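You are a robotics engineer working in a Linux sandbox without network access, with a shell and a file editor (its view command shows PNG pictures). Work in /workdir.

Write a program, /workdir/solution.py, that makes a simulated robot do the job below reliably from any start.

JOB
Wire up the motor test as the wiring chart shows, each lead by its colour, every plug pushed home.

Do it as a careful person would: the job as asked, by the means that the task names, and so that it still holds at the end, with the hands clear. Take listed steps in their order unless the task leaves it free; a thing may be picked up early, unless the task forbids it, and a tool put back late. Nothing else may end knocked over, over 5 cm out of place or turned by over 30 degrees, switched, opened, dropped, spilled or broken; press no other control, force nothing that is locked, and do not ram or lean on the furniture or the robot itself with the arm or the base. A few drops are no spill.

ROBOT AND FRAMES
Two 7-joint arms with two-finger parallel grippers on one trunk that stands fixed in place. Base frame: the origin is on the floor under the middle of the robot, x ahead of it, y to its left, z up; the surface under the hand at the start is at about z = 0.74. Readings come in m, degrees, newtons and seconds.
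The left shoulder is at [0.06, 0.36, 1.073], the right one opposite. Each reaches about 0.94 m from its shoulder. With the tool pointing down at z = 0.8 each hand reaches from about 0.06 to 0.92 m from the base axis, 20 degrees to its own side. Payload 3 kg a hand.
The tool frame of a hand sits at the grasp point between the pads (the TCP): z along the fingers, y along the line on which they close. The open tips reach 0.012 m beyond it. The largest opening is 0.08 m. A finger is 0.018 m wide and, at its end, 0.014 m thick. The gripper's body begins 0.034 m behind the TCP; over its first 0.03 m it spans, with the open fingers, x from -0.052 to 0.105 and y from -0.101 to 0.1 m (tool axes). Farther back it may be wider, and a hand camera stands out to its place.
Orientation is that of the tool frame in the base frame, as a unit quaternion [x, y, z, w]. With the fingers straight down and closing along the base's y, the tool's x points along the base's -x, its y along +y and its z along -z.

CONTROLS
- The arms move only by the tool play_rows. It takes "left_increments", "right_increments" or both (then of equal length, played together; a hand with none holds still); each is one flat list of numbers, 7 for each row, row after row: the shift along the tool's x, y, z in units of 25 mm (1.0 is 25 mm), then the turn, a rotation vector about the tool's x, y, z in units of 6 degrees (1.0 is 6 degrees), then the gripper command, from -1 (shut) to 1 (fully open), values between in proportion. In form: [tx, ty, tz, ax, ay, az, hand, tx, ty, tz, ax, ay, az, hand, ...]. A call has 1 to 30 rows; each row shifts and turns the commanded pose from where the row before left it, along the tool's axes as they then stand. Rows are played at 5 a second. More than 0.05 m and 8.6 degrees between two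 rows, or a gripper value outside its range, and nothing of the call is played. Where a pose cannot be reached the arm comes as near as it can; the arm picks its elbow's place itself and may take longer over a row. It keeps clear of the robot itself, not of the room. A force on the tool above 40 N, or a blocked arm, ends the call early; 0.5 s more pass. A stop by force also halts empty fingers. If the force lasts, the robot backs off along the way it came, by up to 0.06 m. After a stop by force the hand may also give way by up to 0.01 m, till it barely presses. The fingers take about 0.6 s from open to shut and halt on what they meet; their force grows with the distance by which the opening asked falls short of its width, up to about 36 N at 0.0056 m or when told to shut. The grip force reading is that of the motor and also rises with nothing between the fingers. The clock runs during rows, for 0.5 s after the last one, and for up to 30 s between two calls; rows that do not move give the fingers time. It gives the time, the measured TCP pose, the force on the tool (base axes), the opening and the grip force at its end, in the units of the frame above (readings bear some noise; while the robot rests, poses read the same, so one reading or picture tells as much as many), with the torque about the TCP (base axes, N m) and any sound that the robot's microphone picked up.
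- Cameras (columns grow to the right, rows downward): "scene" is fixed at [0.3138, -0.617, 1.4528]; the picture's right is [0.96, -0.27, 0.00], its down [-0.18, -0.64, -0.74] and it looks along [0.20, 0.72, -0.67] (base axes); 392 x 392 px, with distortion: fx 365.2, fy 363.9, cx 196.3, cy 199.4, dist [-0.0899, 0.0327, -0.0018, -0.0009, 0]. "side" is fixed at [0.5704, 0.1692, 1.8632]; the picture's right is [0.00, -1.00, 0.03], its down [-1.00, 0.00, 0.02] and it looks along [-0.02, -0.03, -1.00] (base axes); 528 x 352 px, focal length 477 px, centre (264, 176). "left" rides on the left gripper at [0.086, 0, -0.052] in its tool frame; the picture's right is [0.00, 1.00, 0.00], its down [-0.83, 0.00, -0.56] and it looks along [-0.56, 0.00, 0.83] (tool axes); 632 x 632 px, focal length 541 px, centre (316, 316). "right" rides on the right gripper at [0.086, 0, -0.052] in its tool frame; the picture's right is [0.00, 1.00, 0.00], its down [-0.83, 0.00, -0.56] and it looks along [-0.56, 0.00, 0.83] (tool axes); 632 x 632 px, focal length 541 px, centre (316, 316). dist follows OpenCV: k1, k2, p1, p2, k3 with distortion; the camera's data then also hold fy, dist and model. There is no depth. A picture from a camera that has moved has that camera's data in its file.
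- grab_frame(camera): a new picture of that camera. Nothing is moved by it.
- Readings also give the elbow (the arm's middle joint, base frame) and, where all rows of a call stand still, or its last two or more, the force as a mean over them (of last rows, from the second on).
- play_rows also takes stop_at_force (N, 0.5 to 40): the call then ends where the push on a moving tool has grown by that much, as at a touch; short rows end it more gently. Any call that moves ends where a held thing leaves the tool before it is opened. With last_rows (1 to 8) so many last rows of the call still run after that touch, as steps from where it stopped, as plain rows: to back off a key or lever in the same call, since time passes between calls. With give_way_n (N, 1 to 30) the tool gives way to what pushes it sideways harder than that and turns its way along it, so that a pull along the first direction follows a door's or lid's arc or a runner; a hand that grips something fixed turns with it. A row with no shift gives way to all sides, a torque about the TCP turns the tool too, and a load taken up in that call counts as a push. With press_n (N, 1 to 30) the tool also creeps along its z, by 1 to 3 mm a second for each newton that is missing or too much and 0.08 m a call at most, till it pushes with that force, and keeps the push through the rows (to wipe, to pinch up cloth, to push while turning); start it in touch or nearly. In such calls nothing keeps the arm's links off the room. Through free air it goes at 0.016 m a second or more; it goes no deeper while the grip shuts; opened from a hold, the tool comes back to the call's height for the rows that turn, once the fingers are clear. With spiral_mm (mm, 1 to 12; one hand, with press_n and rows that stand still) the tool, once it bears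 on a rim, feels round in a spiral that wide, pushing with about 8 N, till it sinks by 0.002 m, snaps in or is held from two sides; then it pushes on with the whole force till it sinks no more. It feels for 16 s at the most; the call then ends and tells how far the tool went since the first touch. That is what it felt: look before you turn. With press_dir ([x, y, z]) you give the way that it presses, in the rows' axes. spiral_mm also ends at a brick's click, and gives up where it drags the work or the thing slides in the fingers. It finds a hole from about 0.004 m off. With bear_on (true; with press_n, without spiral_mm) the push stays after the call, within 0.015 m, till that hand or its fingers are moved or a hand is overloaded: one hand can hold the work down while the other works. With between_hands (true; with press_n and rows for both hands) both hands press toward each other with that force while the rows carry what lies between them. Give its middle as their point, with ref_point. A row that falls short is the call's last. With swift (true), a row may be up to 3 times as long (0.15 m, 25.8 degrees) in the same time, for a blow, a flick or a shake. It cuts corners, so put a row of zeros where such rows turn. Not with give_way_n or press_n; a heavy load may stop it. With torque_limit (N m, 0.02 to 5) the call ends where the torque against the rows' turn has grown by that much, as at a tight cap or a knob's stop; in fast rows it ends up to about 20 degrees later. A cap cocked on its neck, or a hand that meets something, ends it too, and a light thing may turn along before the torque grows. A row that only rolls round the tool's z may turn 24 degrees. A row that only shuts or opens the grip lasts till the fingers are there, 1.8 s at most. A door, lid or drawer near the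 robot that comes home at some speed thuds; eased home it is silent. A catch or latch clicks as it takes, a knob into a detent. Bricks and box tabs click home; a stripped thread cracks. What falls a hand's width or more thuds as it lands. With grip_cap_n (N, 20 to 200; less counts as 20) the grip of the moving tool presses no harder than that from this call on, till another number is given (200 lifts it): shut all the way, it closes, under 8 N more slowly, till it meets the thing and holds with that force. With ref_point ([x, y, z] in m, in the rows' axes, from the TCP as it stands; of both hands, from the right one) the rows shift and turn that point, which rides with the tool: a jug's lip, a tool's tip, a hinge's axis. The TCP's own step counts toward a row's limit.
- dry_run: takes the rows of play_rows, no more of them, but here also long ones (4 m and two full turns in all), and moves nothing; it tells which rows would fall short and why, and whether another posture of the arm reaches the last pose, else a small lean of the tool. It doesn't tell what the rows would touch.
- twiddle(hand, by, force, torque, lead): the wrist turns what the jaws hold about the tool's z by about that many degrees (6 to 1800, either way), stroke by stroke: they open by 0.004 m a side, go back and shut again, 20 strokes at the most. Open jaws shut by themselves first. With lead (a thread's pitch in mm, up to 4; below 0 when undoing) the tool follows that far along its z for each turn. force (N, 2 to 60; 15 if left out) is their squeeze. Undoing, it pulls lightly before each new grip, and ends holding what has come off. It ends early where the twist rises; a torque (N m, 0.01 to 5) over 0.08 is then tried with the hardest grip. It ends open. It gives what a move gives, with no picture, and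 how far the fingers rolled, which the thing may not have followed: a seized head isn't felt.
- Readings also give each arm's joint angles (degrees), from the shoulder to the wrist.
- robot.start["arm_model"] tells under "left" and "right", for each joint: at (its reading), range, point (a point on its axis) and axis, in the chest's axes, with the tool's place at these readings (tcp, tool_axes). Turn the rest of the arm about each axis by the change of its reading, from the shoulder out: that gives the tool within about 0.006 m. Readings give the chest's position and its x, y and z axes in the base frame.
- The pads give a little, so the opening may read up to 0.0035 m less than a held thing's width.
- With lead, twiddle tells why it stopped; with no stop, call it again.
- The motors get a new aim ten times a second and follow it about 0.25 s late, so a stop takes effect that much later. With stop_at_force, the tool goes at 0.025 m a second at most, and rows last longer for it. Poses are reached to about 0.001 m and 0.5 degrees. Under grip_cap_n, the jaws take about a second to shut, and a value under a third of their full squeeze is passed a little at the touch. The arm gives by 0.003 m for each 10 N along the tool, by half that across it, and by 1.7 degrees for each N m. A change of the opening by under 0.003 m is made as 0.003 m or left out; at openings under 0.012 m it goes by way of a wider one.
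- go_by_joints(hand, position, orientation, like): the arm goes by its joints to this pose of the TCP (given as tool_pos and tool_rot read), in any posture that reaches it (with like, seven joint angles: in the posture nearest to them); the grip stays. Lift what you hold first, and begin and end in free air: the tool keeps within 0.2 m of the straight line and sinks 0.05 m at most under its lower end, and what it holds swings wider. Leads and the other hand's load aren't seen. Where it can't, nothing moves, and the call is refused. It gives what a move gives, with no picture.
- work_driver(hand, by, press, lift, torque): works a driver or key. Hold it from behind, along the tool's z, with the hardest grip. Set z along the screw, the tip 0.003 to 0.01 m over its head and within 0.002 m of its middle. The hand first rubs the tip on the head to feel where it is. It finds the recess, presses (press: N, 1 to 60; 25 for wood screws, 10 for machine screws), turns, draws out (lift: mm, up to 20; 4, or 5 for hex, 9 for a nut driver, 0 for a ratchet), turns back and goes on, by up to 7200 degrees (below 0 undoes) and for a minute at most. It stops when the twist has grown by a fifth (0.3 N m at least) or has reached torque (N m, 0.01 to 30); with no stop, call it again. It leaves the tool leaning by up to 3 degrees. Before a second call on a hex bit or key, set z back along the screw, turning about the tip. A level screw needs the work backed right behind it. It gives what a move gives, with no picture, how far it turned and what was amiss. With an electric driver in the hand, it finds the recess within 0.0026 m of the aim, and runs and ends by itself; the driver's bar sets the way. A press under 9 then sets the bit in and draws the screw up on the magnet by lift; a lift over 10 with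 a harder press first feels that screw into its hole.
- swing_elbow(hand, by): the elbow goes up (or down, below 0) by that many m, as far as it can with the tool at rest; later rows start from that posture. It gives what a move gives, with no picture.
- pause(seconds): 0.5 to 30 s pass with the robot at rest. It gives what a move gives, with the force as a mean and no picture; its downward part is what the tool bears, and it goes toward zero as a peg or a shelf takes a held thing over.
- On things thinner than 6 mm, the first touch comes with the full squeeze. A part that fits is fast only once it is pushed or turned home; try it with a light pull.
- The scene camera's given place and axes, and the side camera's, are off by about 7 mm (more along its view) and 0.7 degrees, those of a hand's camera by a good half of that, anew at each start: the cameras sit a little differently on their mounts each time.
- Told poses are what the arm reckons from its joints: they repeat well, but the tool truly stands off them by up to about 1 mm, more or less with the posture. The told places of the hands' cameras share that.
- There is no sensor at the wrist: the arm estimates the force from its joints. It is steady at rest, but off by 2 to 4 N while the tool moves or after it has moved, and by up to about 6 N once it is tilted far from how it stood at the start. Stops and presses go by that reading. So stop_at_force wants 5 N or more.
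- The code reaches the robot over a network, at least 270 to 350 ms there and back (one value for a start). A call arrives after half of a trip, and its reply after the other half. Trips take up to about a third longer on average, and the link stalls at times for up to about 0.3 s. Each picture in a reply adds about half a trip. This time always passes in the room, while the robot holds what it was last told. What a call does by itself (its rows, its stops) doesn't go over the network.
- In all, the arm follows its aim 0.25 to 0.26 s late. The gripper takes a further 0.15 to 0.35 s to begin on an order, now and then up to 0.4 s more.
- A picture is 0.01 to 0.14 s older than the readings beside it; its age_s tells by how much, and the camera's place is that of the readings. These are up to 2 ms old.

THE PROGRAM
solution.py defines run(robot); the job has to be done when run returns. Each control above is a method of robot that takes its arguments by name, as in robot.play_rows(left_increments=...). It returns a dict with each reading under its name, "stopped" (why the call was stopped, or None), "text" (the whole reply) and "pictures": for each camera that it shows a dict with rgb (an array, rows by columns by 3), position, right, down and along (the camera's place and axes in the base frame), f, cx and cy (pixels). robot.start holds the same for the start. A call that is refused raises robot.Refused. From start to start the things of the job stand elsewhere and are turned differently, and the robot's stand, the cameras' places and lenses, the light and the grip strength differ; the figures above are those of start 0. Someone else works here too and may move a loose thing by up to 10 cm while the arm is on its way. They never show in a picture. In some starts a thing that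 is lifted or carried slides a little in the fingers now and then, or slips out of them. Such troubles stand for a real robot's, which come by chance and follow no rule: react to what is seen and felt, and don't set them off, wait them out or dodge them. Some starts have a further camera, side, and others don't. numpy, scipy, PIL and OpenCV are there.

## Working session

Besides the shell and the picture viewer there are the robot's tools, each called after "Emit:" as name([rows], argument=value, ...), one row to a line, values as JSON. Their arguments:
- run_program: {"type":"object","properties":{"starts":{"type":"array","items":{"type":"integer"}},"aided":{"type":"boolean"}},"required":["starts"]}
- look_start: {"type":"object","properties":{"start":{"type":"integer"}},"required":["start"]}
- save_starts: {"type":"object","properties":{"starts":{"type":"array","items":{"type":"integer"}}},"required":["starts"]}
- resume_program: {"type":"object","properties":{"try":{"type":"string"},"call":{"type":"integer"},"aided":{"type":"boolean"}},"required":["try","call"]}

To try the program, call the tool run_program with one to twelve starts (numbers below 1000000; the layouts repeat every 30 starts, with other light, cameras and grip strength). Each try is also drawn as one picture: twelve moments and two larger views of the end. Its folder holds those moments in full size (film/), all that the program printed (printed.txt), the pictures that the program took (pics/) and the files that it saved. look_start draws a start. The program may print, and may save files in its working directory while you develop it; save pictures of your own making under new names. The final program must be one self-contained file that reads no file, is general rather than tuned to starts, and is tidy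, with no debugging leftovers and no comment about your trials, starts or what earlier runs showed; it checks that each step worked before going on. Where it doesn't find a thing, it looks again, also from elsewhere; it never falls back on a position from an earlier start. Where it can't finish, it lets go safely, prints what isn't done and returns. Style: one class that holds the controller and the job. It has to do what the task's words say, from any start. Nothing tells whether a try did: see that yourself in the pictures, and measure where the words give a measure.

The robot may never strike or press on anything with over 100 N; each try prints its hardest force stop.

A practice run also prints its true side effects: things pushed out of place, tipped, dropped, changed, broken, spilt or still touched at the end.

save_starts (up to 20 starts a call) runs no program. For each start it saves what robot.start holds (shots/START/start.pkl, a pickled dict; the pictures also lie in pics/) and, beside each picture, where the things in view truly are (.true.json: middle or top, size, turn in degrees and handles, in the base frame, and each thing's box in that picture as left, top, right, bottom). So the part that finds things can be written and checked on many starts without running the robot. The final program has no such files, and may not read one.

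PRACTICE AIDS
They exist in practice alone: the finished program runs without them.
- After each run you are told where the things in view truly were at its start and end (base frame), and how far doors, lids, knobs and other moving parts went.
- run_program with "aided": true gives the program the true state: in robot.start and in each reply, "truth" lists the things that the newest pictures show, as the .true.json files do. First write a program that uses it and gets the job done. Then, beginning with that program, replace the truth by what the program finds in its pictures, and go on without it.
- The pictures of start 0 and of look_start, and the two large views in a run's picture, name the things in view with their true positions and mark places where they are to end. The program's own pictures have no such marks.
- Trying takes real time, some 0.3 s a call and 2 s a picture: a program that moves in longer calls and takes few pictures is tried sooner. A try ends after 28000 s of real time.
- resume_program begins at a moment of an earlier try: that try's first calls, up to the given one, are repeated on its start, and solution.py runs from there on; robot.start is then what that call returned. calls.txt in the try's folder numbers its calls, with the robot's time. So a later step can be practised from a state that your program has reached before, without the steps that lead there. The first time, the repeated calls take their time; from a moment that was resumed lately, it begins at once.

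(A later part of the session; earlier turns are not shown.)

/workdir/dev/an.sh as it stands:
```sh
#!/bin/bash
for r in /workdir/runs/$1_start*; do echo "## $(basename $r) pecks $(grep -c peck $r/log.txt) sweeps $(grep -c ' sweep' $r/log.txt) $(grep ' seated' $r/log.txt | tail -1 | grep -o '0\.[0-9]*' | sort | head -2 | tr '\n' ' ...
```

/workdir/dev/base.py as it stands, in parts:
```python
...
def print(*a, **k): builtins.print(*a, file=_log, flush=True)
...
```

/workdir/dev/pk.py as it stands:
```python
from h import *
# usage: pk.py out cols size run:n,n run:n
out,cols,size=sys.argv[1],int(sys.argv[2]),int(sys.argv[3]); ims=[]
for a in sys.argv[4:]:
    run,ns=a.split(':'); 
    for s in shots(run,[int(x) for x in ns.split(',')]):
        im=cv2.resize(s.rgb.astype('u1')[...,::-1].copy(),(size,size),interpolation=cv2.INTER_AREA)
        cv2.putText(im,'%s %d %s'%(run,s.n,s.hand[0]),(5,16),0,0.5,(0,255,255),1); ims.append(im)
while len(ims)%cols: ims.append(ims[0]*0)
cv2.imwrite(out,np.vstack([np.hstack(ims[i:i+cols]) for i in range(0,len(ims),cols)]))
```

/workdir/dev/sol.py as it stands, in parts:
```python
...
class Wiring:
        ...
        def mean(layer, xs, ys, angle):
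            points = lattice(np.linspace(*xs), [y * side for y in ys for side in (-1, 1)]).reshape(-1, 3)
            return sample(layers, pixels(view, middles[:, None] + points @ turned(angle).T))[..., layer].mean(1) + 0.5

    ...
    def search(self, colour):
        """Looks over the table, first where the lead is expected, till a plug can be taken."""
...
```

```bash
cd /workdir && grep -v "   move\|   fingers\|signs\|peck" runs/043_start92/log.txt | cut -c1-220 | sed -n 1,75p
```

```text
 12   13 calibrate left [ 4.25  4.2  -2.87 -0.54] 0.41 [0.97 0.98 1.06] [117.  93.  58.]
 12   13 calibrate right [ 2.86 -0.29  8.36  0.29] 0.37 [0.97 0.99 1.04] [122.  95.  61.]
 12   13 box supply [(([0.735, 0.173]), 10, (0.9)), (([0.714, 0.205]), -36, (-0.01)), (([0.685, 0.177]), 0, (-0.02))]
 12   13 box switch [(([0.749, 0.02 ]), 0, (1.28)), (([0.763, 0.062]), -36, (0.75)), (([ 0.758, -0.008]), 36, (0.55))]
 12   13 box ammeter [(([ 0.748, -0.108]), 8, (1.21)), (([ 0.576, -0.085]), -8, (0.83)), (([0.786, 0.052]), 12, (0.64))]
 12   13 box voltmeter [(([ 0.576, -0.085]), -8, (1.2)), (([ 0.582, -0.053]), -33, (0.62)), (([ 0.575, -0.116]), 18, (0.6))]
 12   13 box stand [(([0.617, 0.108]), -1, (0.89)), (([0.56 , 0.109]), 0, (0.51)), (([0.603, 0.142]), 9, (0.34))]
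 13   30    swing right [ 0.42 -0.48  1.1 ] [90.  0.  0.] [ -17  -31   -1  145   -1   66 -108] None
 15   33 dots [('bla', 1.0), ('bla', 1.0), ('red', 1.0), ('red', 1.0), ('yel', 1.0), ('yel', 1.0), ('blu', 1.0), ('blu', 1.0), ('gre', 1.0), ('gre', 0.99), ('pur', 1.0), ('pur', 1.0)]
 15   33 chart 0.008096177830495564 ['bla', 'red', 'red', 'yel', 'blu', 'yel'] [('pur', (0.106)), ('bla', (0.065)), ('gre', (0.107)), ('blu', (0.065)), ('pur', (0.111)), ('gre', (0.111))]
 15   33 {'black': ['supply NEG', 'stand A'], 'red': ['supply POS', 'switch IN'], 'yellow': ['switch OUT', 'ammeter POS'], 'blue': ['ammeter NEG', 'stand B'], 'green': ['stand D', 'voltmeter POS'], 'purple': ['stand C', 
 15   33 seated {}
 15   33 ===== green ['stand D', 'voltmeter POS']
 17   46 grasp green left [0.6227 0.2954 0.755 ] [8. 0. 0.]  [0.6227 0.2954 0.755 ] cost 7.0 score 0.98 [0.6227 0.2954 0.7458] -172 TRUE []
 23   60 spot [0.44  0.2   0.746] cost 0.0 room 0.125 apart 0.085 anchor 0.236 cramped 0.000
 26   66 held score 3.64 sides 0.57 face 0.93 front [13.   0.2 10.4] slant 89.7 TRUE []
 31   75 held score 0.00 sides 1.00 face 1.00 front [-1.   0.9 21.3] slant -0.1 TRUE []
 35   84 insert stand D left yaw -160.0
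 36   90    swing left [0.44  0.2   1.046] [-160.    0.    0.] [  24  -22   -2  145   -1   57 -136] None
 37   93    swing left [0.5843 0.0147 0.9683] [-160.    0.    0.] [  29   20    4  108   -2   52 -125] None
 39   95 held score 4.29 sides 0.92 face 1.00 front [-0.8  0.9 21.6] slant 0.9 TRUE []
 39   95 ring [ 1.6 -0.8  0. ] 0.26
 41   98 held score 3.68 sides 0.81 face 1.00 front [-0.9  0.8 21.9] slant 0.6 TRUE []
 41   98    crossing 0.00
 41   98 ring [0.3 0.2 0. ] 0.34
 46  107 press 26 True [0.5863 0.0128 0.7585] F [-5.5 -0.2 28.4] w 0.0112
 47  108 rise 0.00  None
 47  108 home stand D True [-0.6  0.2 14.3] tip_error 2.2
 49  112 ===== green ['voltmeter POS']
 50  117    swing left [0.4182 0.2    1.0511] [ 0.  0. 15.] [ 31 -18  -9 138   3  73  22] None
 55  125    swing left [0.42 0.48 1.1 ] [-90.   0.   0.] [ -17  -31   -1  145   -1   66 -108] None
 56  129    swing right [0.6382 0.05   1.0511] [ 0.  0. 15.] [30 43  4 57  5 93 34] None
 59  135    swing right [ 0.42 -0.48  1.1 ] [90.  0.  0.] [ -17  -31   -2  145   -1   66 -108] None
 60  138    swing left [0.3382 0.5    1.0511] [ 0.  0. 15.] [-24 -33   0 151  -6  76 -21] None
 65  148    swing left [0.42 0.48 1.1 ] [-90.   0.   0.] [ -17  -31   -1  145   -1   66 -108] None
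 66  152    swing right [ 0.3882 -0.12    1.0511] [ 0.  0. 15.] [ 52 -17 -18 137   3  71  34] None
 71  158    swing right [ 0.3382 -0.4     1.0511] [ 0.  0. 15.] [ -7 -38   0 155  -2  78  -6] None
 73  160 SETBACK no green plug could be found and taken 
 74  164    swing left [0.42 0.48 1.1 ] [0. 0. 0.] [-19 -31   0 145   0  66 -18] None
 87  178 seated {'stand D': 0.95}
 87  178 ===== green ['voltmeter POS']
 88  193    swing right [ 0.42 -0.48  1.1 ] [90.  0.  0.] [ -17  -31   -2  145   -1   66 -108] None
 93  202    swing left [0.42 0.48 1.1 ] [-90.   0.   0.] [ -17  -31   -2  145   -1   66 -108] None
 94  206    swing right [0.6382 0.05   1.0511] [ 0.  0. 15.] [30 43  5 57  5 93 34] None
 97  212    swing right [ 0.42 -0.48  1.1 ] [90.  0.  0.] [ -17  -31   -2  145   -1   66 -108] None
 98  215    swing left [0.3382 0.5    1.0511] [ 0.  0. 15.] [-24 -33   0 151  -6  75 -21] None
103  223    swing left [0.42 0.48 1.1 ] [-90.   0.   0.] [ -17  -31   -2  145   -1   66 -108] None
104  227    swing right [ 0.3882 -0.12    1.0511] [ 0.  0. 15.] [ 53 -17 -19 137   3  71  34] None
109  235    swing right [ 0.3382 -0.4     1.0511] [ 0.  0. 15.] [ -7 -38   0 155  -2  78  -6] None
111  236 SETBACK no green plug could be found and taken 
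112  240    swing left [0.42 0.48 1.1 ] [0. 0. 0.] [-19 -31   1 145   0  66 -18] None
125  255 seated {'stand D': 0.95}
125  255 ===== green ['voltmeter POS']
126  270    swing right [ 0.42 -0.48  1.1 ] [90.  0.  0.] [ -17  -31   -1  145   -1   66 -108] None
131  278    swing left [0.42 0.48 1.1 ] [-90.   0.   0.] [ -17  -31   -2  145   -1   66 -108] None
132  282    swing right [0.6382 0.05   1.0511] [ 0.  0. 15.] [30 43  6 56  4 93 34] None
135  288    swing right [ 0.42 -0.48  1.1 ] [90.  0.  0.] [ -17  -31   -2  145   -1   66 -108] None
136  291    swing left [0.3382 0.5    1.0511] [ 0.  0. 15.] [-24 -33   0 151  -6  75 -21] None
141  300    swing left [0.42 0.48 1.1 ] [-90.   0.   0.] [ -17  -31   -2  145   -1   66 -108] None
142  305    swing right [ 0.3882 -0.12    1.0511] [ 0.  0. 15.] [ 53 -17 -19 137   3  71  34] None
147  311    swing right [ 0.3382 -0.4     1.0511] [ 0.  0. 15.] [ -7 -38   0 155  -2  78  -6] None
149  312 SETBACK no green plug could be found and taken 
150  316    swing left [0.42 0.48 1.1 ] [0. 0. 0.] [-18 -31   0 145   0  66 -18] None
163  331 seated {'stand D': 0.94}
163  331 ===== green ['voltmeter POS']
164  347    swing right [ 0.42 -0.48  1.1 ] [90.  0.  0.] [ -17  -31   -2  145   -1   66 -108] None
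169  355    swing left [0.42 0.48 1.1 ] [-90.   0.   0.] [ -16  -31   -2  145   -1   66 -107] None
170  359    swing right [0.6382 0.05   1.0511] [ 0.  0. 15.] [30 43  5 56  5 94 34] None
173  365    swing right [ 0.42 -0.48  1.1 ] [90.  0.  0.] [ -17  -31   -2  145   -1   66 -108] None
174  368    swing left [0.3382 0.5    1.0511] [ 0.  0. 15.] [-24 -33   0 151  -6  75 -21] None
179  376    swing left [0.42 0.48 1.1 ] [-90.   0.   0.] [ -16  -31   -2  145   -1   66 -108] None
180  380    swing right [ 0.3882 -0.12    1.0511] [ 0.  0. 15.] [ 53 -17 -19 137   3  71  34] None
185  387    swing right [ 0.3382 -0.4     1.0511] [ 0.  0. 15.] [ -7 -38   0 155  -2  78  -6] None
187  388 SETBACK no green plug could be found and taken 
188  392    swing left [0.42 0.48 1.1 ] [0. 0. 0.] [-20 -31   1 145   1  66 -19] None
```

View /workdir/runs/043_start92/film.png

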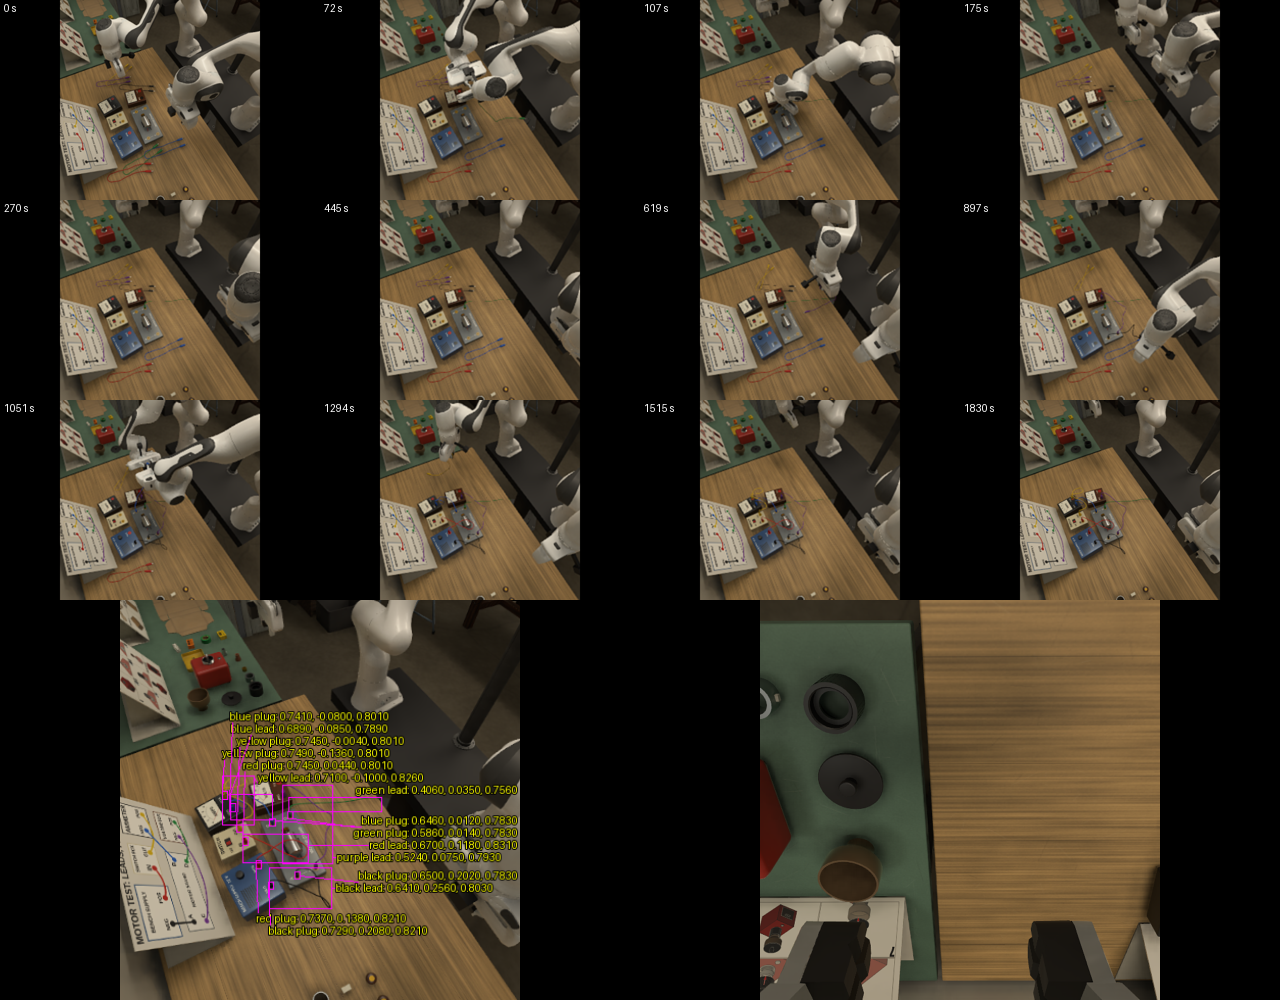

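```bash
cd /workdir && ls runs/043_start92/film | head -20; sed -n 1,200p runs/043_start92/log.txt | grep "^ *\(1[6-9]\|2[0-9]\|3[0-7]\) " | cut -c1-200; grep -c . runs/043_start92/calls.txt; ls runs/043_start92/pics | head -40
```

```text
00_0s.png
01_72s.png
02_107s.png
03_175s.png
04_270s.png
05_445s.png
06_619s.png
07_897s.png
08_1051s.png
09_1294s.png
10_1515s.png
11_1830s.png
 16   46    move left [0.6225 0.2952 0.8552] [8. 0. 0.] err [ 1.5  0.5 -0.9] F [-1.2  0.7  1.2] w 0.0201 q [  8  22  -1 124   1  34  14]
 17   46 grasp green left [0.6227 0.2954 0.755 ] [8. 0. 0.]  [0.6227 0.2954 0.755 ] cost 7.0 score 0.98 [0.6227 0.2954 0.7458] -172 TRUE []
 18   48    move left [0.6227 0.2954 0.79  ] [8. 0. 0.] err [-1.2  0.1  0.4] F [-2.4  2.3 -0.1] w 0.0201 q [  9  30  -2 123   3  26  12]
 19   51    move left [0.6227 0.2954 0.755 ] [8. 0. 0.] err [-0.1 -0.3  0.4] F [1.1 1.8 3.2] w 0.0201 q [  9  36  -2 121   3  24  12]
 20   53    fingers left 0 0.0107 32.0
 21   54    move left [0.6227 0.2954 0.805 ] [8. 0. 0.] err [ 0.3  0.4 -0.3] F [-1.8 -0.8 -1.2] w 0.0107 q [  9  29  -3 123   3  28  13]
 22   57    move left [0.623  0.2958 0.97  ] [8. 0. 0.] err [-0.2 -0.1 -0.1] F [-2.5 -0.1 -2.2] w 0.0107 q [ 10  10  -4 122   1  48  14]
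 23   60    move left [0.5733 0.3015 1.32  ] [20.  0.  0.] err [-1.3  0.6 -0.4] F [-1.7  1.9  0.2] w 0.0107 q [10 -5 -3 87  0 98 27]
 23   60 spot [0.44  0.2   0.746] cost 0.0 room 0.125 apart 0.085 anchor 0.236 cramped 0.000
 24   63    move left [0.3939 0.2194 1.22  ] [20.  0.  0.] err [-0.3  1.  -0.6] F [-1.5  2.2 -0.6] w 0.0107 q [ 15 -36   5 131   3  85  40]
 25   66    move left [0.5445 0.0826 1.0302] [90.  0. 35.] err [ 0.3  0.1 -0.1] F [-1.9  1.1  0.3] w 0.0107 q [ 13   0  10 129  47  46  81]
 25   66    move right [ 0.5445 -0.1426  1.0875] [ 90.   0. -75.] err [-1.   0.5  0.9] F [-2.1 -0.4 -0.1] w 0.026 q [  10   -1   -6  133   82   77 -130]
 26   66 held score 3.64 sides 0.57 face 0.93 front [13.   0.2 10.4] slant 89.7 TRUE []
 27   69    move right [0.5446 0.0506 1.0345] [ 90.   0. -76.] err [-1.2 -0.5 -0.5] F [-3.4  1.  -0.1] w 0.026 q [  22   13    6  123   99   59 -135]
 28   70    fingers right 0 0.0024 34.8
 29   72    fingers left 0.03 0.0298 0.0
 30   75    move left [0.5446 0.0834 1.0171] [ 90.   0. 124.] err [0.3 0.3 1.5] F [-0.3  6.3 -3.2] w 0.0298 q [ -2  33  10 126 106 115  22]
 31   75 held score 0.00 sides 1.00 face 1.00 front [-1.   0.9 21.3] slant -0.1 TRUE []
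 32   77    fingers left 0 0.0112 34.8
 33   78    fingers right 0.026 0.0264 0.0
 34   80    move right [ 0.544  -0.008   1.0502] [ 90.   0. -76.] err [-0.4  0.8  0.4] F [-1.6  0.8  0.6] w 0.0264 q [  18    8    4  128   95   64 -134]
 35   84    move left [0.5449 0.0831 1.0176] [45.  0.  0.] err [ 0.4 -0.5  0.7] F [-0.3  2.7  0.3] w 0.0112 q [ 25   5   5 120   0  54  75]
 35   84    move right [ 0.42 -0.48  1.1 ] [90.  0.  0.] err [-1.   0.   0.1] F [1.1 0.3 0.8] w 0.0264 q [ -14  -32   -4  145   -2   66 -106]
 35   84 insert stand D left yaw -160.0
 36   90    swing left [0.44  0.2   1.046] [-160.    0.    0.] [  24  -22   -2  145   -1   57 -136] None
 37   93    swing left [0.5843 0.0147 0.9683] [-160.    0.    0.] [  29   20    4  108   -2   52 -125] None
925
000_left.json
000_left.png
000_right.json
000_right.png
000_scene.json
000_scene.png
000_side.json
000_side.png
002_left.json
002_left.png
003_right.json
003_right.png
006_left.json
006_left.png
007_right.json
007_right.png
009_left.json
009_left.png
010_right.json
010_right.png
013_left.json
013_left.png
014_right.json
014_right.png
018_left.json
018_left.png
021_left.json
021_left.png
033_left.json
033_left.png
039_left.json
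039_left.png
051_left.json
051_left.png
053_left.json
053_left.png
068_left.json
068_left.png
070_left.json
070_left.png
```

```bash
cd /workdir && python3 - <<'E'
from PIL import Image
ims=[Image.open(f'runs/043_start92/film/{n}.png').convert('RGB') for n in ('00_0s','01_72s','02_107s','04_270s')]
print(ims[0].size)
ims=[i.resize((800,800),Image.LANCZOS) for i in ims]
o=Image.new('RGB',(1600,1600))
for k,i in enumerate(ims): o.paste(i,(k%2*800,k//2*800))
o.save('v/a.png')
E
cd dev && python3 pk.py ../v/b.png 3 520 043_start92:17,26,31,39,52,68 2>&1 | tail -n 3; grep -n "grab_frame" ../runs/043_start92/calls.txt | sed -n 9,22p | cut -c1-100
```

```text
(640, 400)
15:15 33.4 s grab_frame
17:17 46.4 s grab_frame
26:26 65.8 s grab_frame
31:31 75.1 s grab_frame
39:39 95.5 s grab_frame
41:41 98.0 s grab_frame
52:52 118.7 s grab_frame
54:54 120.4 s grab_frame
58:58 130.8 s grab_frame
62:62 139.7 s grab_frame
64:64 143.2 s grab_frame
68:68 153.1 s grab_frame
70:70 155.9 s grab_frame
73:73 159.8 s grab_frame
```

View /workdir/v/a.png

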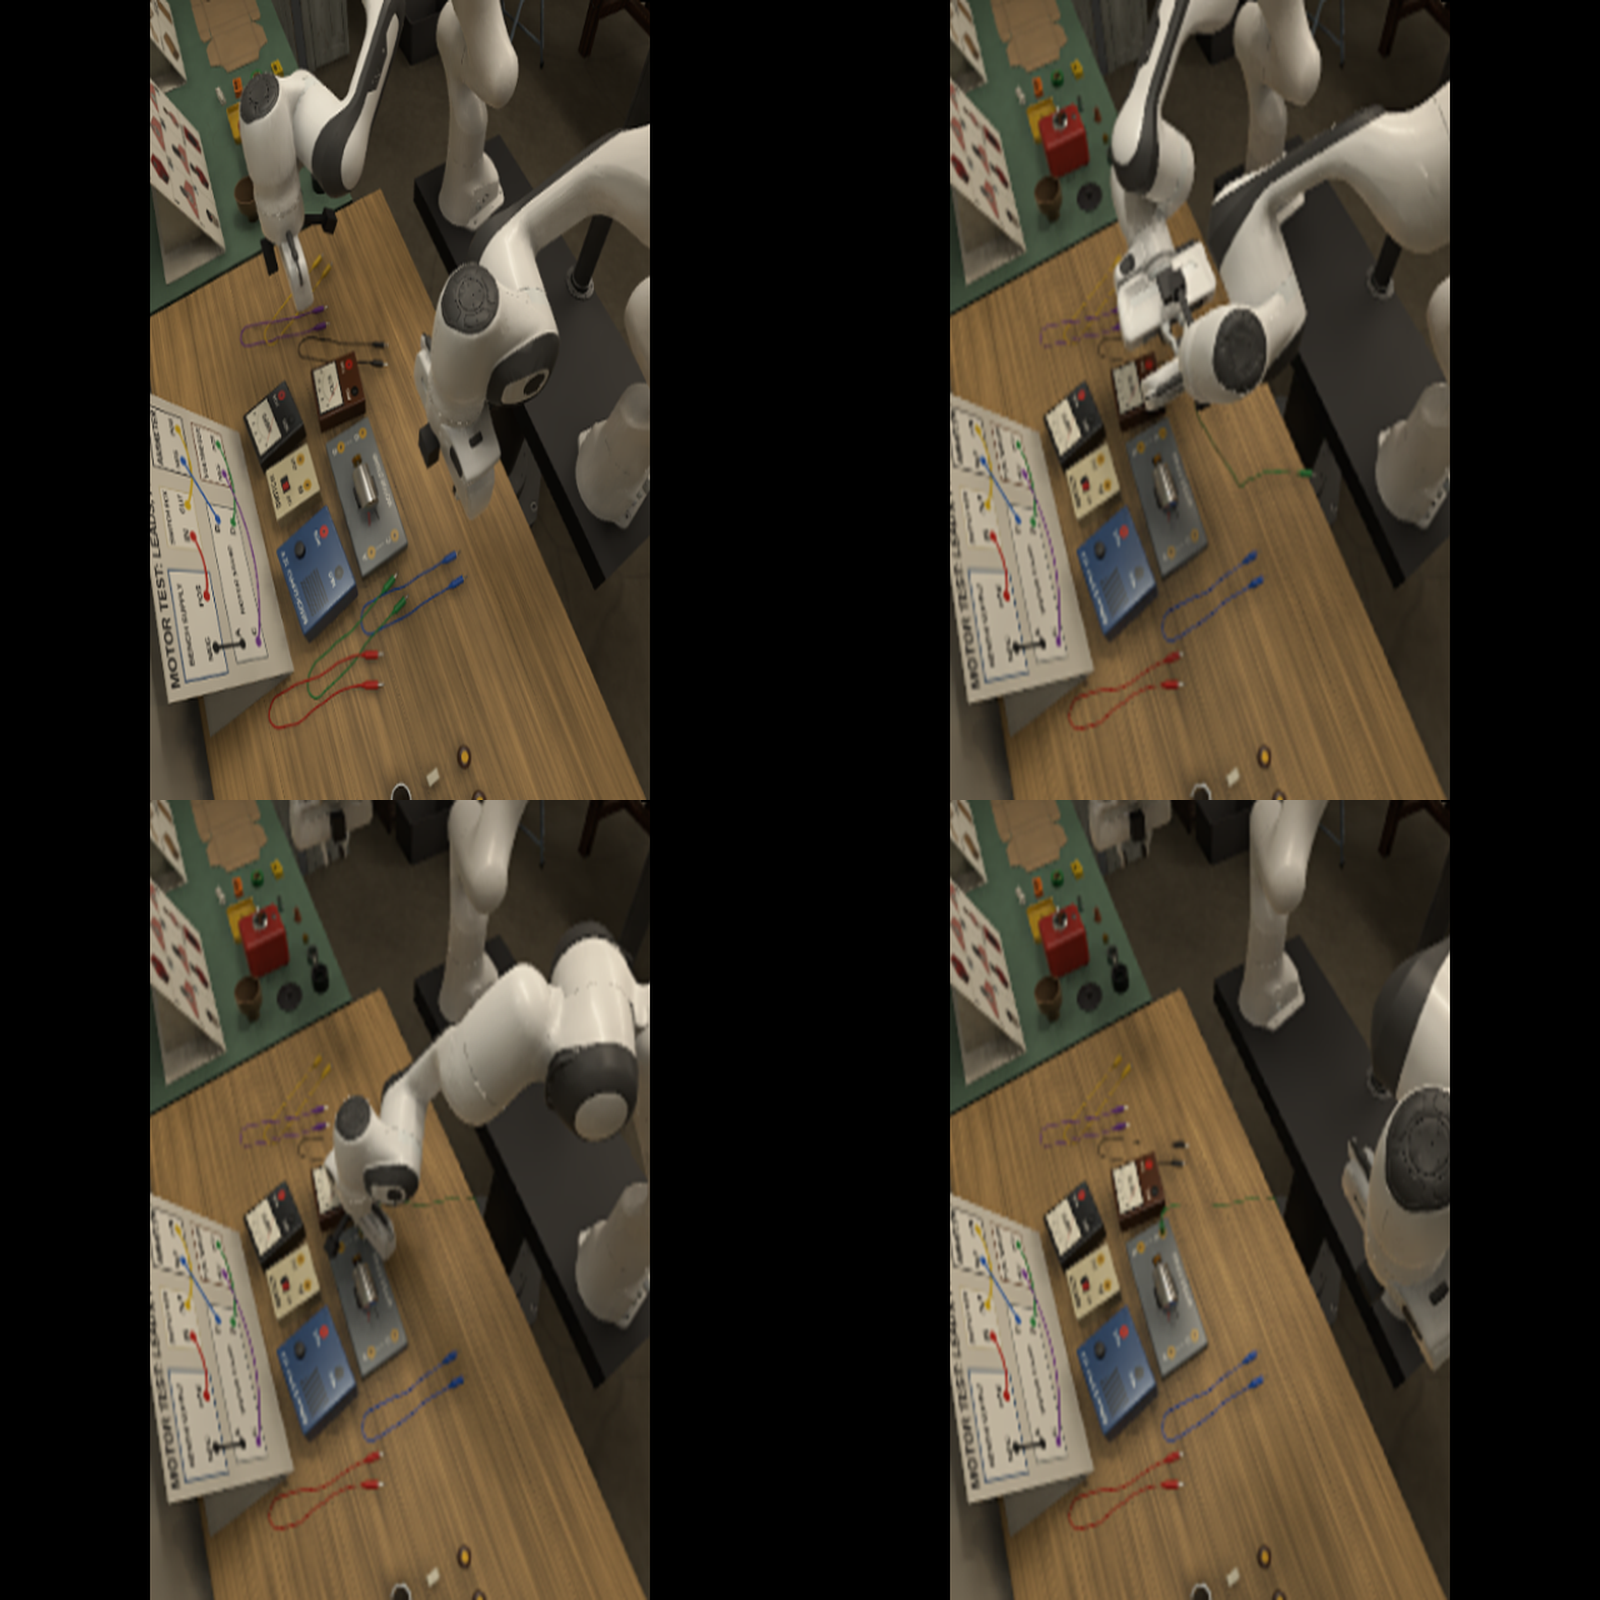

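```bash
cd /workdir && cat > dev/land.py <<'E'
import re,glob,sys,numpy as np
num=r'-?\d+\.?\d*(?:e-?\d+)?'
rows=[]
for f in sorted(sum((glob.glob(f'/workdir/runs/{r}_start*/log.txt') for r in sys.argv[1:]),[])):
    L=open(f).read().splitlines(); spot=None; prev=None; last=None
    for i,l in enumerate(L):
        t=l[9:]
        if t.startswith('grasp'):
            c=t.split()[1]; v=[np.array(re.findall(num,x),float) for x in re.findall(r'\[([^\]]*)\]',t)]
            if spot and spot[0]==c and spot[4]:
                rows.append((f.split('/')[3],c,spot[1],v[3],spot[2],spot[3],spot[5],spot[6]))
            spot=None; last=(c,v[0])
        elif t.startswith('spot') and last and not spot:
            s=np.array(re.findall(num,t.split(']')[0]),float); room=float(re.search(r'room (\S+)',t)[1])
            mv=[np.array(re.findall(num,re.findall(r'\[([^\]]*)\]',x)[0]),float) for x in L[i-1:i+3] if '   move' in x]
            spot=[last[0],s,room,last[1],False,mv[0] if mv else None,mv[-1] if mv else None]
        elif t.startswith('home') and spot: spot[4]=True
D=[]
for r in rows:
    d=(r[3]-r[2])[:2]; come=(r[2]-r[6])[:2]; go=(r[7]-r[2])[:2]
    D.append([*d,*come,*go,r[4]])
D=np.array(D); np.set_printoptions(precision=3,suppress=True)
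print(len(D),'mean',D[:,:2].mean(0),'std',D[:,:2].std(0)); print('dx pct',np.percentile(D[:,0],[0,2,5,25,50,75,95,98,100])); print('dy pct',np.percentile(D[:,1],[0,2,5,25,50,75,95,98,100]))
print('room pct',np.percentile(D[:,6],[0,5,25,50,75,100]))
for k in np.argsort(D[:,0])[:12]: print(rows[k][0],rows[k][1],'spot',rows[k][2][:2],'d',D[k,:2],'come',D[k,2:4],'go',D[k,4:6],'room',D[k,6])
u=D[:,2:4]/np.linalg.norm(D[:,2:4],axis=1,keepdims=True); a=(D[:,:2]*u).sum(1); b=D[:,0]*u[:,1]-D[:,1]*u[:,0]; n=np.linalg.norm(D[:,2:4],axis=1)
for lo in np.arange(0,0.5,0.035):
    m=(n>=lo)&(n<lo+0.035)
    if m.sum(): print('%.3f'%lo,m.sum(),'along %.3f +- %.3f across %.3f +- %.3f'%(a[m].mean(),a[m].std(),b[m].mean(),b[m].std()))
E
python3 dev/land.py 041 042 043; dev/an.sh 043 130 | grep -v "no green plug could" | head -70
```

```text
211 mean [0.018 0.004] std [0.046 0.06 ]
dx pct [-0.104 -0.08  -0.07  -0.005  0.02   0.048  0.086  0.111  0.147]
dy pct [-0.179 -0.122 -0.088 -0.032  0.     0.04   0.11   0.128  0.153]
room pct [0.105 0.113 0.121 0.127 0.137 0.175]
042_start103 red spot [0.68 0.32] d [-0.104  0.02 ] come [0.257 0.032] go [-0.13  -0.151] room 0.134
041_start71 yellow spot [ 0.68 -0.42] d [-0.088 -0.008] come [ 0.265 -0.038] go [-0.13   0.149] room 0.111
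043_start104 purple spot [ 0.66 -0.32] d [-0.087 -0.035] come [0.251 0.072] go [-0.11  0.12] room 0.11
042_start84 red spot [0.58 0.4 ] d [-0.082  0.034] come [0.238 0.068] go [-0.03  -0.148] room 0.126
043_start104 green spot [0.4  0.16] d [-0.08  0.03] come [-0.021 -0.06 ] go [ 0.089 -0.046] room 0.11
043_start95 green spot [0.4  0.08] d [-0.079 -0.   ] come [-0.009 -0.136] go [0.113 0.019] room 0.129
041_start64 black spot [0.44 0.12] d [-0.078  0.12 ] come [0.007 0.05 ] go [0.11  0.108] room 0.118
041_start81 purple spot [ 0.4  -0.28] d [-0.074  0.04 ] come [0.029 0.092] go [0.086 0.13 ] room 0.165
041_start81 green spot [0.36 0.16] d [-0.072 -0.026] come [-0.163 -0.173] go [ 0.133 -0.048] room 0.119
042_start108 yellow spot [ 0.7  -0.36] d [-0.071 -0.033] come [ 0.272 -0.003] go [-0.15   0.152] room 0.12
042_start108 red spot [0.68 0.36] d [-0.071 -0.   ] come [0.274 0.069] go [-0.13  -0.153] room 0.137
041_start78 yellow spot [ 0.7  -0.36] d [-0.07  -0.027] come [ 0.266 -0.004] go [-0.15   0.152] room 0.113
0.000 10 along -0.018 +- 0.046 across 0.007 +- 0.040
0.035 15 along 0.041 +- 0.057 across -0.017 +- 0.046
0.070 28 along 0.008 +- 0.041 across -0.008 +- 0.033
0.105 11 along 0.001 +- 0.071 across -0.005 +- 0.057
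0.140 16 along 0.015 +- 0.059 across 0.011 +- 0.034
0.175 17 along 0.001 +- 0.085 across 0.013 +- 0.019
0.210 15 along -0.018 +- 0.061 across 0.003 +- 0.026
0.245 23 along -0.017 +- 0.071 across 0.009 +- 0.036
0.280 14 along -0.051 +- 0.053 across 0.017 +- 0.036
0.315 13 along -0.042 +- 0.062 across -0.008 +- 0.020
0.350 17 along -0.050 +- 0.064 across -0.006 +- 0.018
0.385 12 along -0.055 +- 0.050 across 0.001 +- 0.025
0.420 7 along -0.092 +- 0.043 across 0.010 +- 0.025
0.455 8 along -0.040 +- 0.048 across -0.005 +- 0.026
0.490 4 along -0.065 +- 0.081 across -0.015 +- 0.012
## 043_start104 pecks 25 sweeps 0 0.93 0.95 
 21   56 outward {'supply'} 9 [0.712  0.2555 0.811 ] 0.85
 60  148 outward {'voltmeter', 'stand'} 9 [ 0.5611 -0.2662  0.791 ] 0.85
## 043_start116 pecks 26 sweeps 0 0.93 0.95 
## 043_start119 pecks 26 sweeps 0 0.9 0.93 
 21   58 outward {'stand', 'supply'} 8 [0.808  0.1875 0.8101] 0.85
 22   60 STOP stopped in row 5 (left hand): the force on the tool passed its limit at 47 N (the readings are from after the stop);
 64  159 outward {'stand'} 9 [0.684  0.1726 0.773 ] 0.85
250  555 outward {'voltmeter'} 9 [ 0.6408 -0.3273  0.791 ] 0.85
## 043_start90 pecks 24 sweeps 0 0.85 0.93 
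 21   57 outward {'stand'} 9 [0.5713 0.3344 0.773 ] 0.85
165  363 STOP stopped in row 4 (right hand): the force on the tool passed its limit at 40 N (the readings are from after the stop)
## 043_start91 pecks 24 sweeps 0 0.93 0.95 
 21   59 outward {'stand', 'supply'} 9 [0.7048 0.2987 0.811 ] 0.85
215  492 outward {'voltmeter', 'ammeter'} 9 [ 0.721  -0.2096  0.791 ] 0.85
## 043_start92 pecks 25 sweeps 0 0.95 0.95 
358  733 outward {'voltmeter'} 9 [ 0.5987 -0.2002  0.791 ] 0.85
## 043_start93 pecks 25 sweeps 0 0.92 0.93 
 22   61 outward {'stand', 'ammeter', 'voltmeter'} 9 [ 0.7224 -0.2706  0.791 ] 0.85
 66  161 outward {'supply'} 9 [0.7143 0.235  0.811 ] 0.85
324  716 HEARD thud
## 043_start94 pecks 27 sweeps 0 0.95 0.95 
 21   56 outward {'stand'} 9 [0.6181 0.3351 0.773 ] 0.85
213  487 outward {'ammeter', 'voltmeter'} 9 [ 0.7615 -0.1775  0.791 ] 0.85
428  956 grasp red left [0.7363 0.3522 0.7559] [-51.   0. -20.] SHOVE [0.6805 0.3078 0.7559] cost 23.7 score 0.91 [0.7151 0.3307 0
431  961 STOP stopped in row 2 (left hand): the force on the tool changed by as much as was asked; the commanded pose now lies on 
433  966 SETBACK the red plug could not be lifted where it lay 
441  985 STOP stopped in row 14 (left hand): the force on the tool changed by as much as was asked; the commanded pose now lies on
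## 043_start95 pecks 31 sweeps 0 0.92 0.93 
## 043_start96 pecks 26 sweeps 0 0.91 0.95 
 96  210 outward {'ammeter', 'voltmeter'} 9 [ 0.6795 -0.1145  0.791 ] 0.85
303  656 STOP stopped in row 4 (left hand): the force on the tool passed its limit at 40 N (the readings are from after the stop);
## 043_start97 pecks 27 sweeps 0 0.93 0.94 
 21   57 outward {'stand'} 9 [0.6434 0.2797 0.773 ] 0.85
488 1058 SLID the yellow plug slid in the fingers
## 043_start99 pecks 26 sweeps 0 0.93 0.94 
```

```bash
cd /workdir && p(){ echo "== $1"; awk -v a=$2 -v b=$3 '$1>=a && $1<=b' runs/043_start$1/log.txt | grep -v signs | cut -c1-210; }; p 90 161 168; p 96 299 306; p 119 20 24; p 93 319 327; grep -c "SWING REFUSED" runs/043_start*/log.txt | tr '\n' ' '; grep -c UNHOOK runs/043_start*/log.txt | tr '\n' ' '
```

```text
== 90
161  358    move right [ 0.5122 -0.0183  0.8288] [180.   0.  -1.] err [0.9 0.4 0.1] F [ 0.4  0.5 -0.2] w 0.011 q [  34   26    3  123   -1   32 -143]
162  359    move right [ 0.5122 -0.0183  0.8288] [180.   0.  -1.] err [-0.3 -0.1 -0.3] F [ 1.3  0.7 -1.7] w 0.011 q [  35   26    2  123   -1   32 -142]
163  360 peck (0, 0) start [-0.3 -0.4  2.7] end [ 0.2 -0.2 -3.7] depth 3.7 F [0.5 0.4 3.9]
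164  361 peck (0, 0) start [-0.3 -0.4  2.7] end [ 0.2  0.2 -6.9] depth 6.9 F [ 0.1 -0.4  2.7]
165  363 STOP stopped in row 4 (right hand): the force on the tool passed its limit at 40 N (the readings are from after the stop); the commanded pose is now the measured one
165  363 press 26 True [ 0.5122 -0.0178  0.7771] F [0.5 1.7 1.3] w 0.011
166  365 rise 0.00  None
166  365 home voltmeter NEG True [ 0.2  0.2 13.9] tip_error 2.0
167  366    fingers right 0.024 0.024 0.0
168  368    move right [ 0.512  -0.0184  0.99  ] [180.   0.  -1.] err [ 0.5 -0.4  0.7] F [ 2.2  3.3 -0.9] w 0.024 q [  32    9    5  120   -1   52 -143]
168  368 ===== purple ['stand C']
== 96
299  649 held score 3.93 sides 0.44 face 1.00 front [-0.8 -0.8 22.1] slant 0.6 TRUE []
299  649    crossing 0.04
299  649 ring [-0.1  0.4  0. ] 0.35
300  652    move left [0.5472 0.1039 0.8105] [-105.    0.   -1.] err [-0.1  0.2  0.2] F [-1.  -0.2 -0.2] w 0.0109 q [ 26  26   2 127   0  28 -78]
301  653 peck (0, 0) start [-0.3  0.2  3.2] end [-0.4 -0.1 -3.6] depth 3.6 F [-1.1  1.2  4.3]
302  654 peck (0, 0) start [-0.3  0.2  3.2] end [-0.3 -0.1 -7.2] depth 7.2 F [-1.8  1.7  4.3]
303  656 STOP stopped in row 4 (left hand): the force on the tool passed its limit at 40 N (the readings are from after the stop); the commanded pose is now the measured one
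303  656 press 26 True [0.546  0.1044 0.7597] F [ 0.6 -0.7  1.2] w 0.0109
304  658 rise 0.00  None
304  658 home stand B True [-0.1 -0.4 13.6] tip_error 1.3
305  659    fingers left 0.024 0.0238 0.1
306  662    move left [0.5467 0.104  0.99  ] [-106.    0.   -1.] err [ 0.1  0.3 -0.4] F [ 0.5 -0.5 -1.5] w 0.0238 q [ 24   6   4 124   0  50 -78]
306  662 ===== blue ['ammeter NEG']
== 119
 20   56    fingers left 0 0.0112 25.6
 21   58    move left [0.6161 0.1912 0.8051] [-17.   0.   0.] err [-1.4  0.4 -0.5] F [-1.  -8.  -1.8] w 0.0116 q [ 14  30   3 120  -3  30   2]
 21   58 outward {'stand', 'supply'} 8 [0.808  0.1875 0.8101] 0.85
 22   60 STOP stopped in row 5 (left hand): the force on the tool passed its limit at 47 N (the readings are from after the stop); the commanded pose is now the measured one
 22   60    move left [0.808  0.1875 0.85  ] [-17.   0.   0.] err [-194.1   -3.3   -0.4] F [-0.5 -1.7  1.8] w 0.0109 q [ 14  25   3 121  -3  34   2]
 23   63    move left [0.808  0.1875 0.85  ] [-17.   0.   0.] err [0.4 0.3 0.6] F [-0.4 -1.3 -0.2] w 0.0109 q [11 56  2 65 -2 59 -4]
 24   67    move right [0.683  0.0216 0.849 ] [ 90.   0. -25.] err [ 1.  -0.4  1.1] F [-0.4 -2.7  0.9] w 0.07 q [ 12  45  19  92  17  34 -78]
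== 93
319  704    move left [0.5264 0.3558 0.825 ] [2. 0. 0.] err [ 1.1 -0.4  0.6] F [-1.   0.9  0.7] w 0.0201 q [  7  15  -6 143   3  22   0]
320  707    move left [0.5264 0.3558 0.755 ] [2. 0. 0.] err [ 0.4 -0.1 -0.7] F [-1.6 -0.3  0.4] w 0.0201 q [  5  27  -3 141   6  12  -2]
321  709    fingers left 0 0.0107 28.2
322  711    move left [0.5264 0.3558 0.805 ] [2. 0. 0.] err [-0.3  0.3  0.4] F [-1.5  0.  -0.2] w 0.0107 q [  6  18  -4 143   5  19  -1]
323  713    move left [0.5261 0.3561 0.97  ] [2. 0. 0.] err [ 0.1 -0.3  0.6] F [-1.2 -0.7 -0.1] w 0.0107 q [  6  -6  -6 141   0  44   3]
324  716 HEARD thud
324  716    move left [0.4761 0.3565 1.32  ] [20.  0.  0.] err [-1.2 -0.8 -0.3] F [ 0.4  0.3 -0.1] w 0.0107 q [  4 -22  -2 105  -1  97  22]
324  716 spot [0.36  0.02  0.746] cost 0.0 room 0.125 apart 0.306 anchor 0.236 cramped 0.000
325  720    move left [0.3269 0.0575 1.22  ] [20.  0.  0.] err [-0.2 -1.   0.6] F [-0.9  0.2 -0.7] w 0.0107 q [ 16 -32  25 124  13  85  57]
326  723    move left [0.5192 0.0945 1.0285] [90.  0. 35.] err [-0.1  0.  -0.4] F [-3.2  0.2  0.6] w 0.0107 q [  5  -4  18 134  49  46  79]
326  723    move right [ 0.5192 -0.1304  1.0875] [ 90.   0. -75.] err [ 1.8 -0.8 -1.8] F [-3.8 -0.8  1.7] w 0.0264 q [  15   -4   -9  137   82   74 -130]
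327  723 held score 3.72 sides 0.62 face 0.93 front [13.2  1.   8.8] slant 89.7 TRUE []
runs/043_start104/log.txt:0 runs/043_start116/log.txt:0 runs/043_start119/log.txt:0 runs/043_start90/log.txt:0 runs/043_start91/log.txt:0 runs/043_start92/log.txt:0 runs/043_start93/log.txt:0 runs/043_start94/log.txt:0 runs/043_start95/log.txt:0 runs/043_start96/log.txt:0 runs/043_start97/log.txt:0 runs/043_start99/log.txt:0 runs/043_start104/log.txt:0 runs/043_start116/log.txt:0 runs/043_start119/log.txt:0 runs/043_start90/log.txt:0 runs/043_start91/log.txt:0 runs/043_start92/log.txt:0 runs/043_start93/log.txt:0 runs/043_start94/log.txt:0 runs/043_start95/log.txt:0 runs/043_start96/log.txt:0 runs/043_start97/log.txt:0 runs/043_start99/log.txt:0 
```

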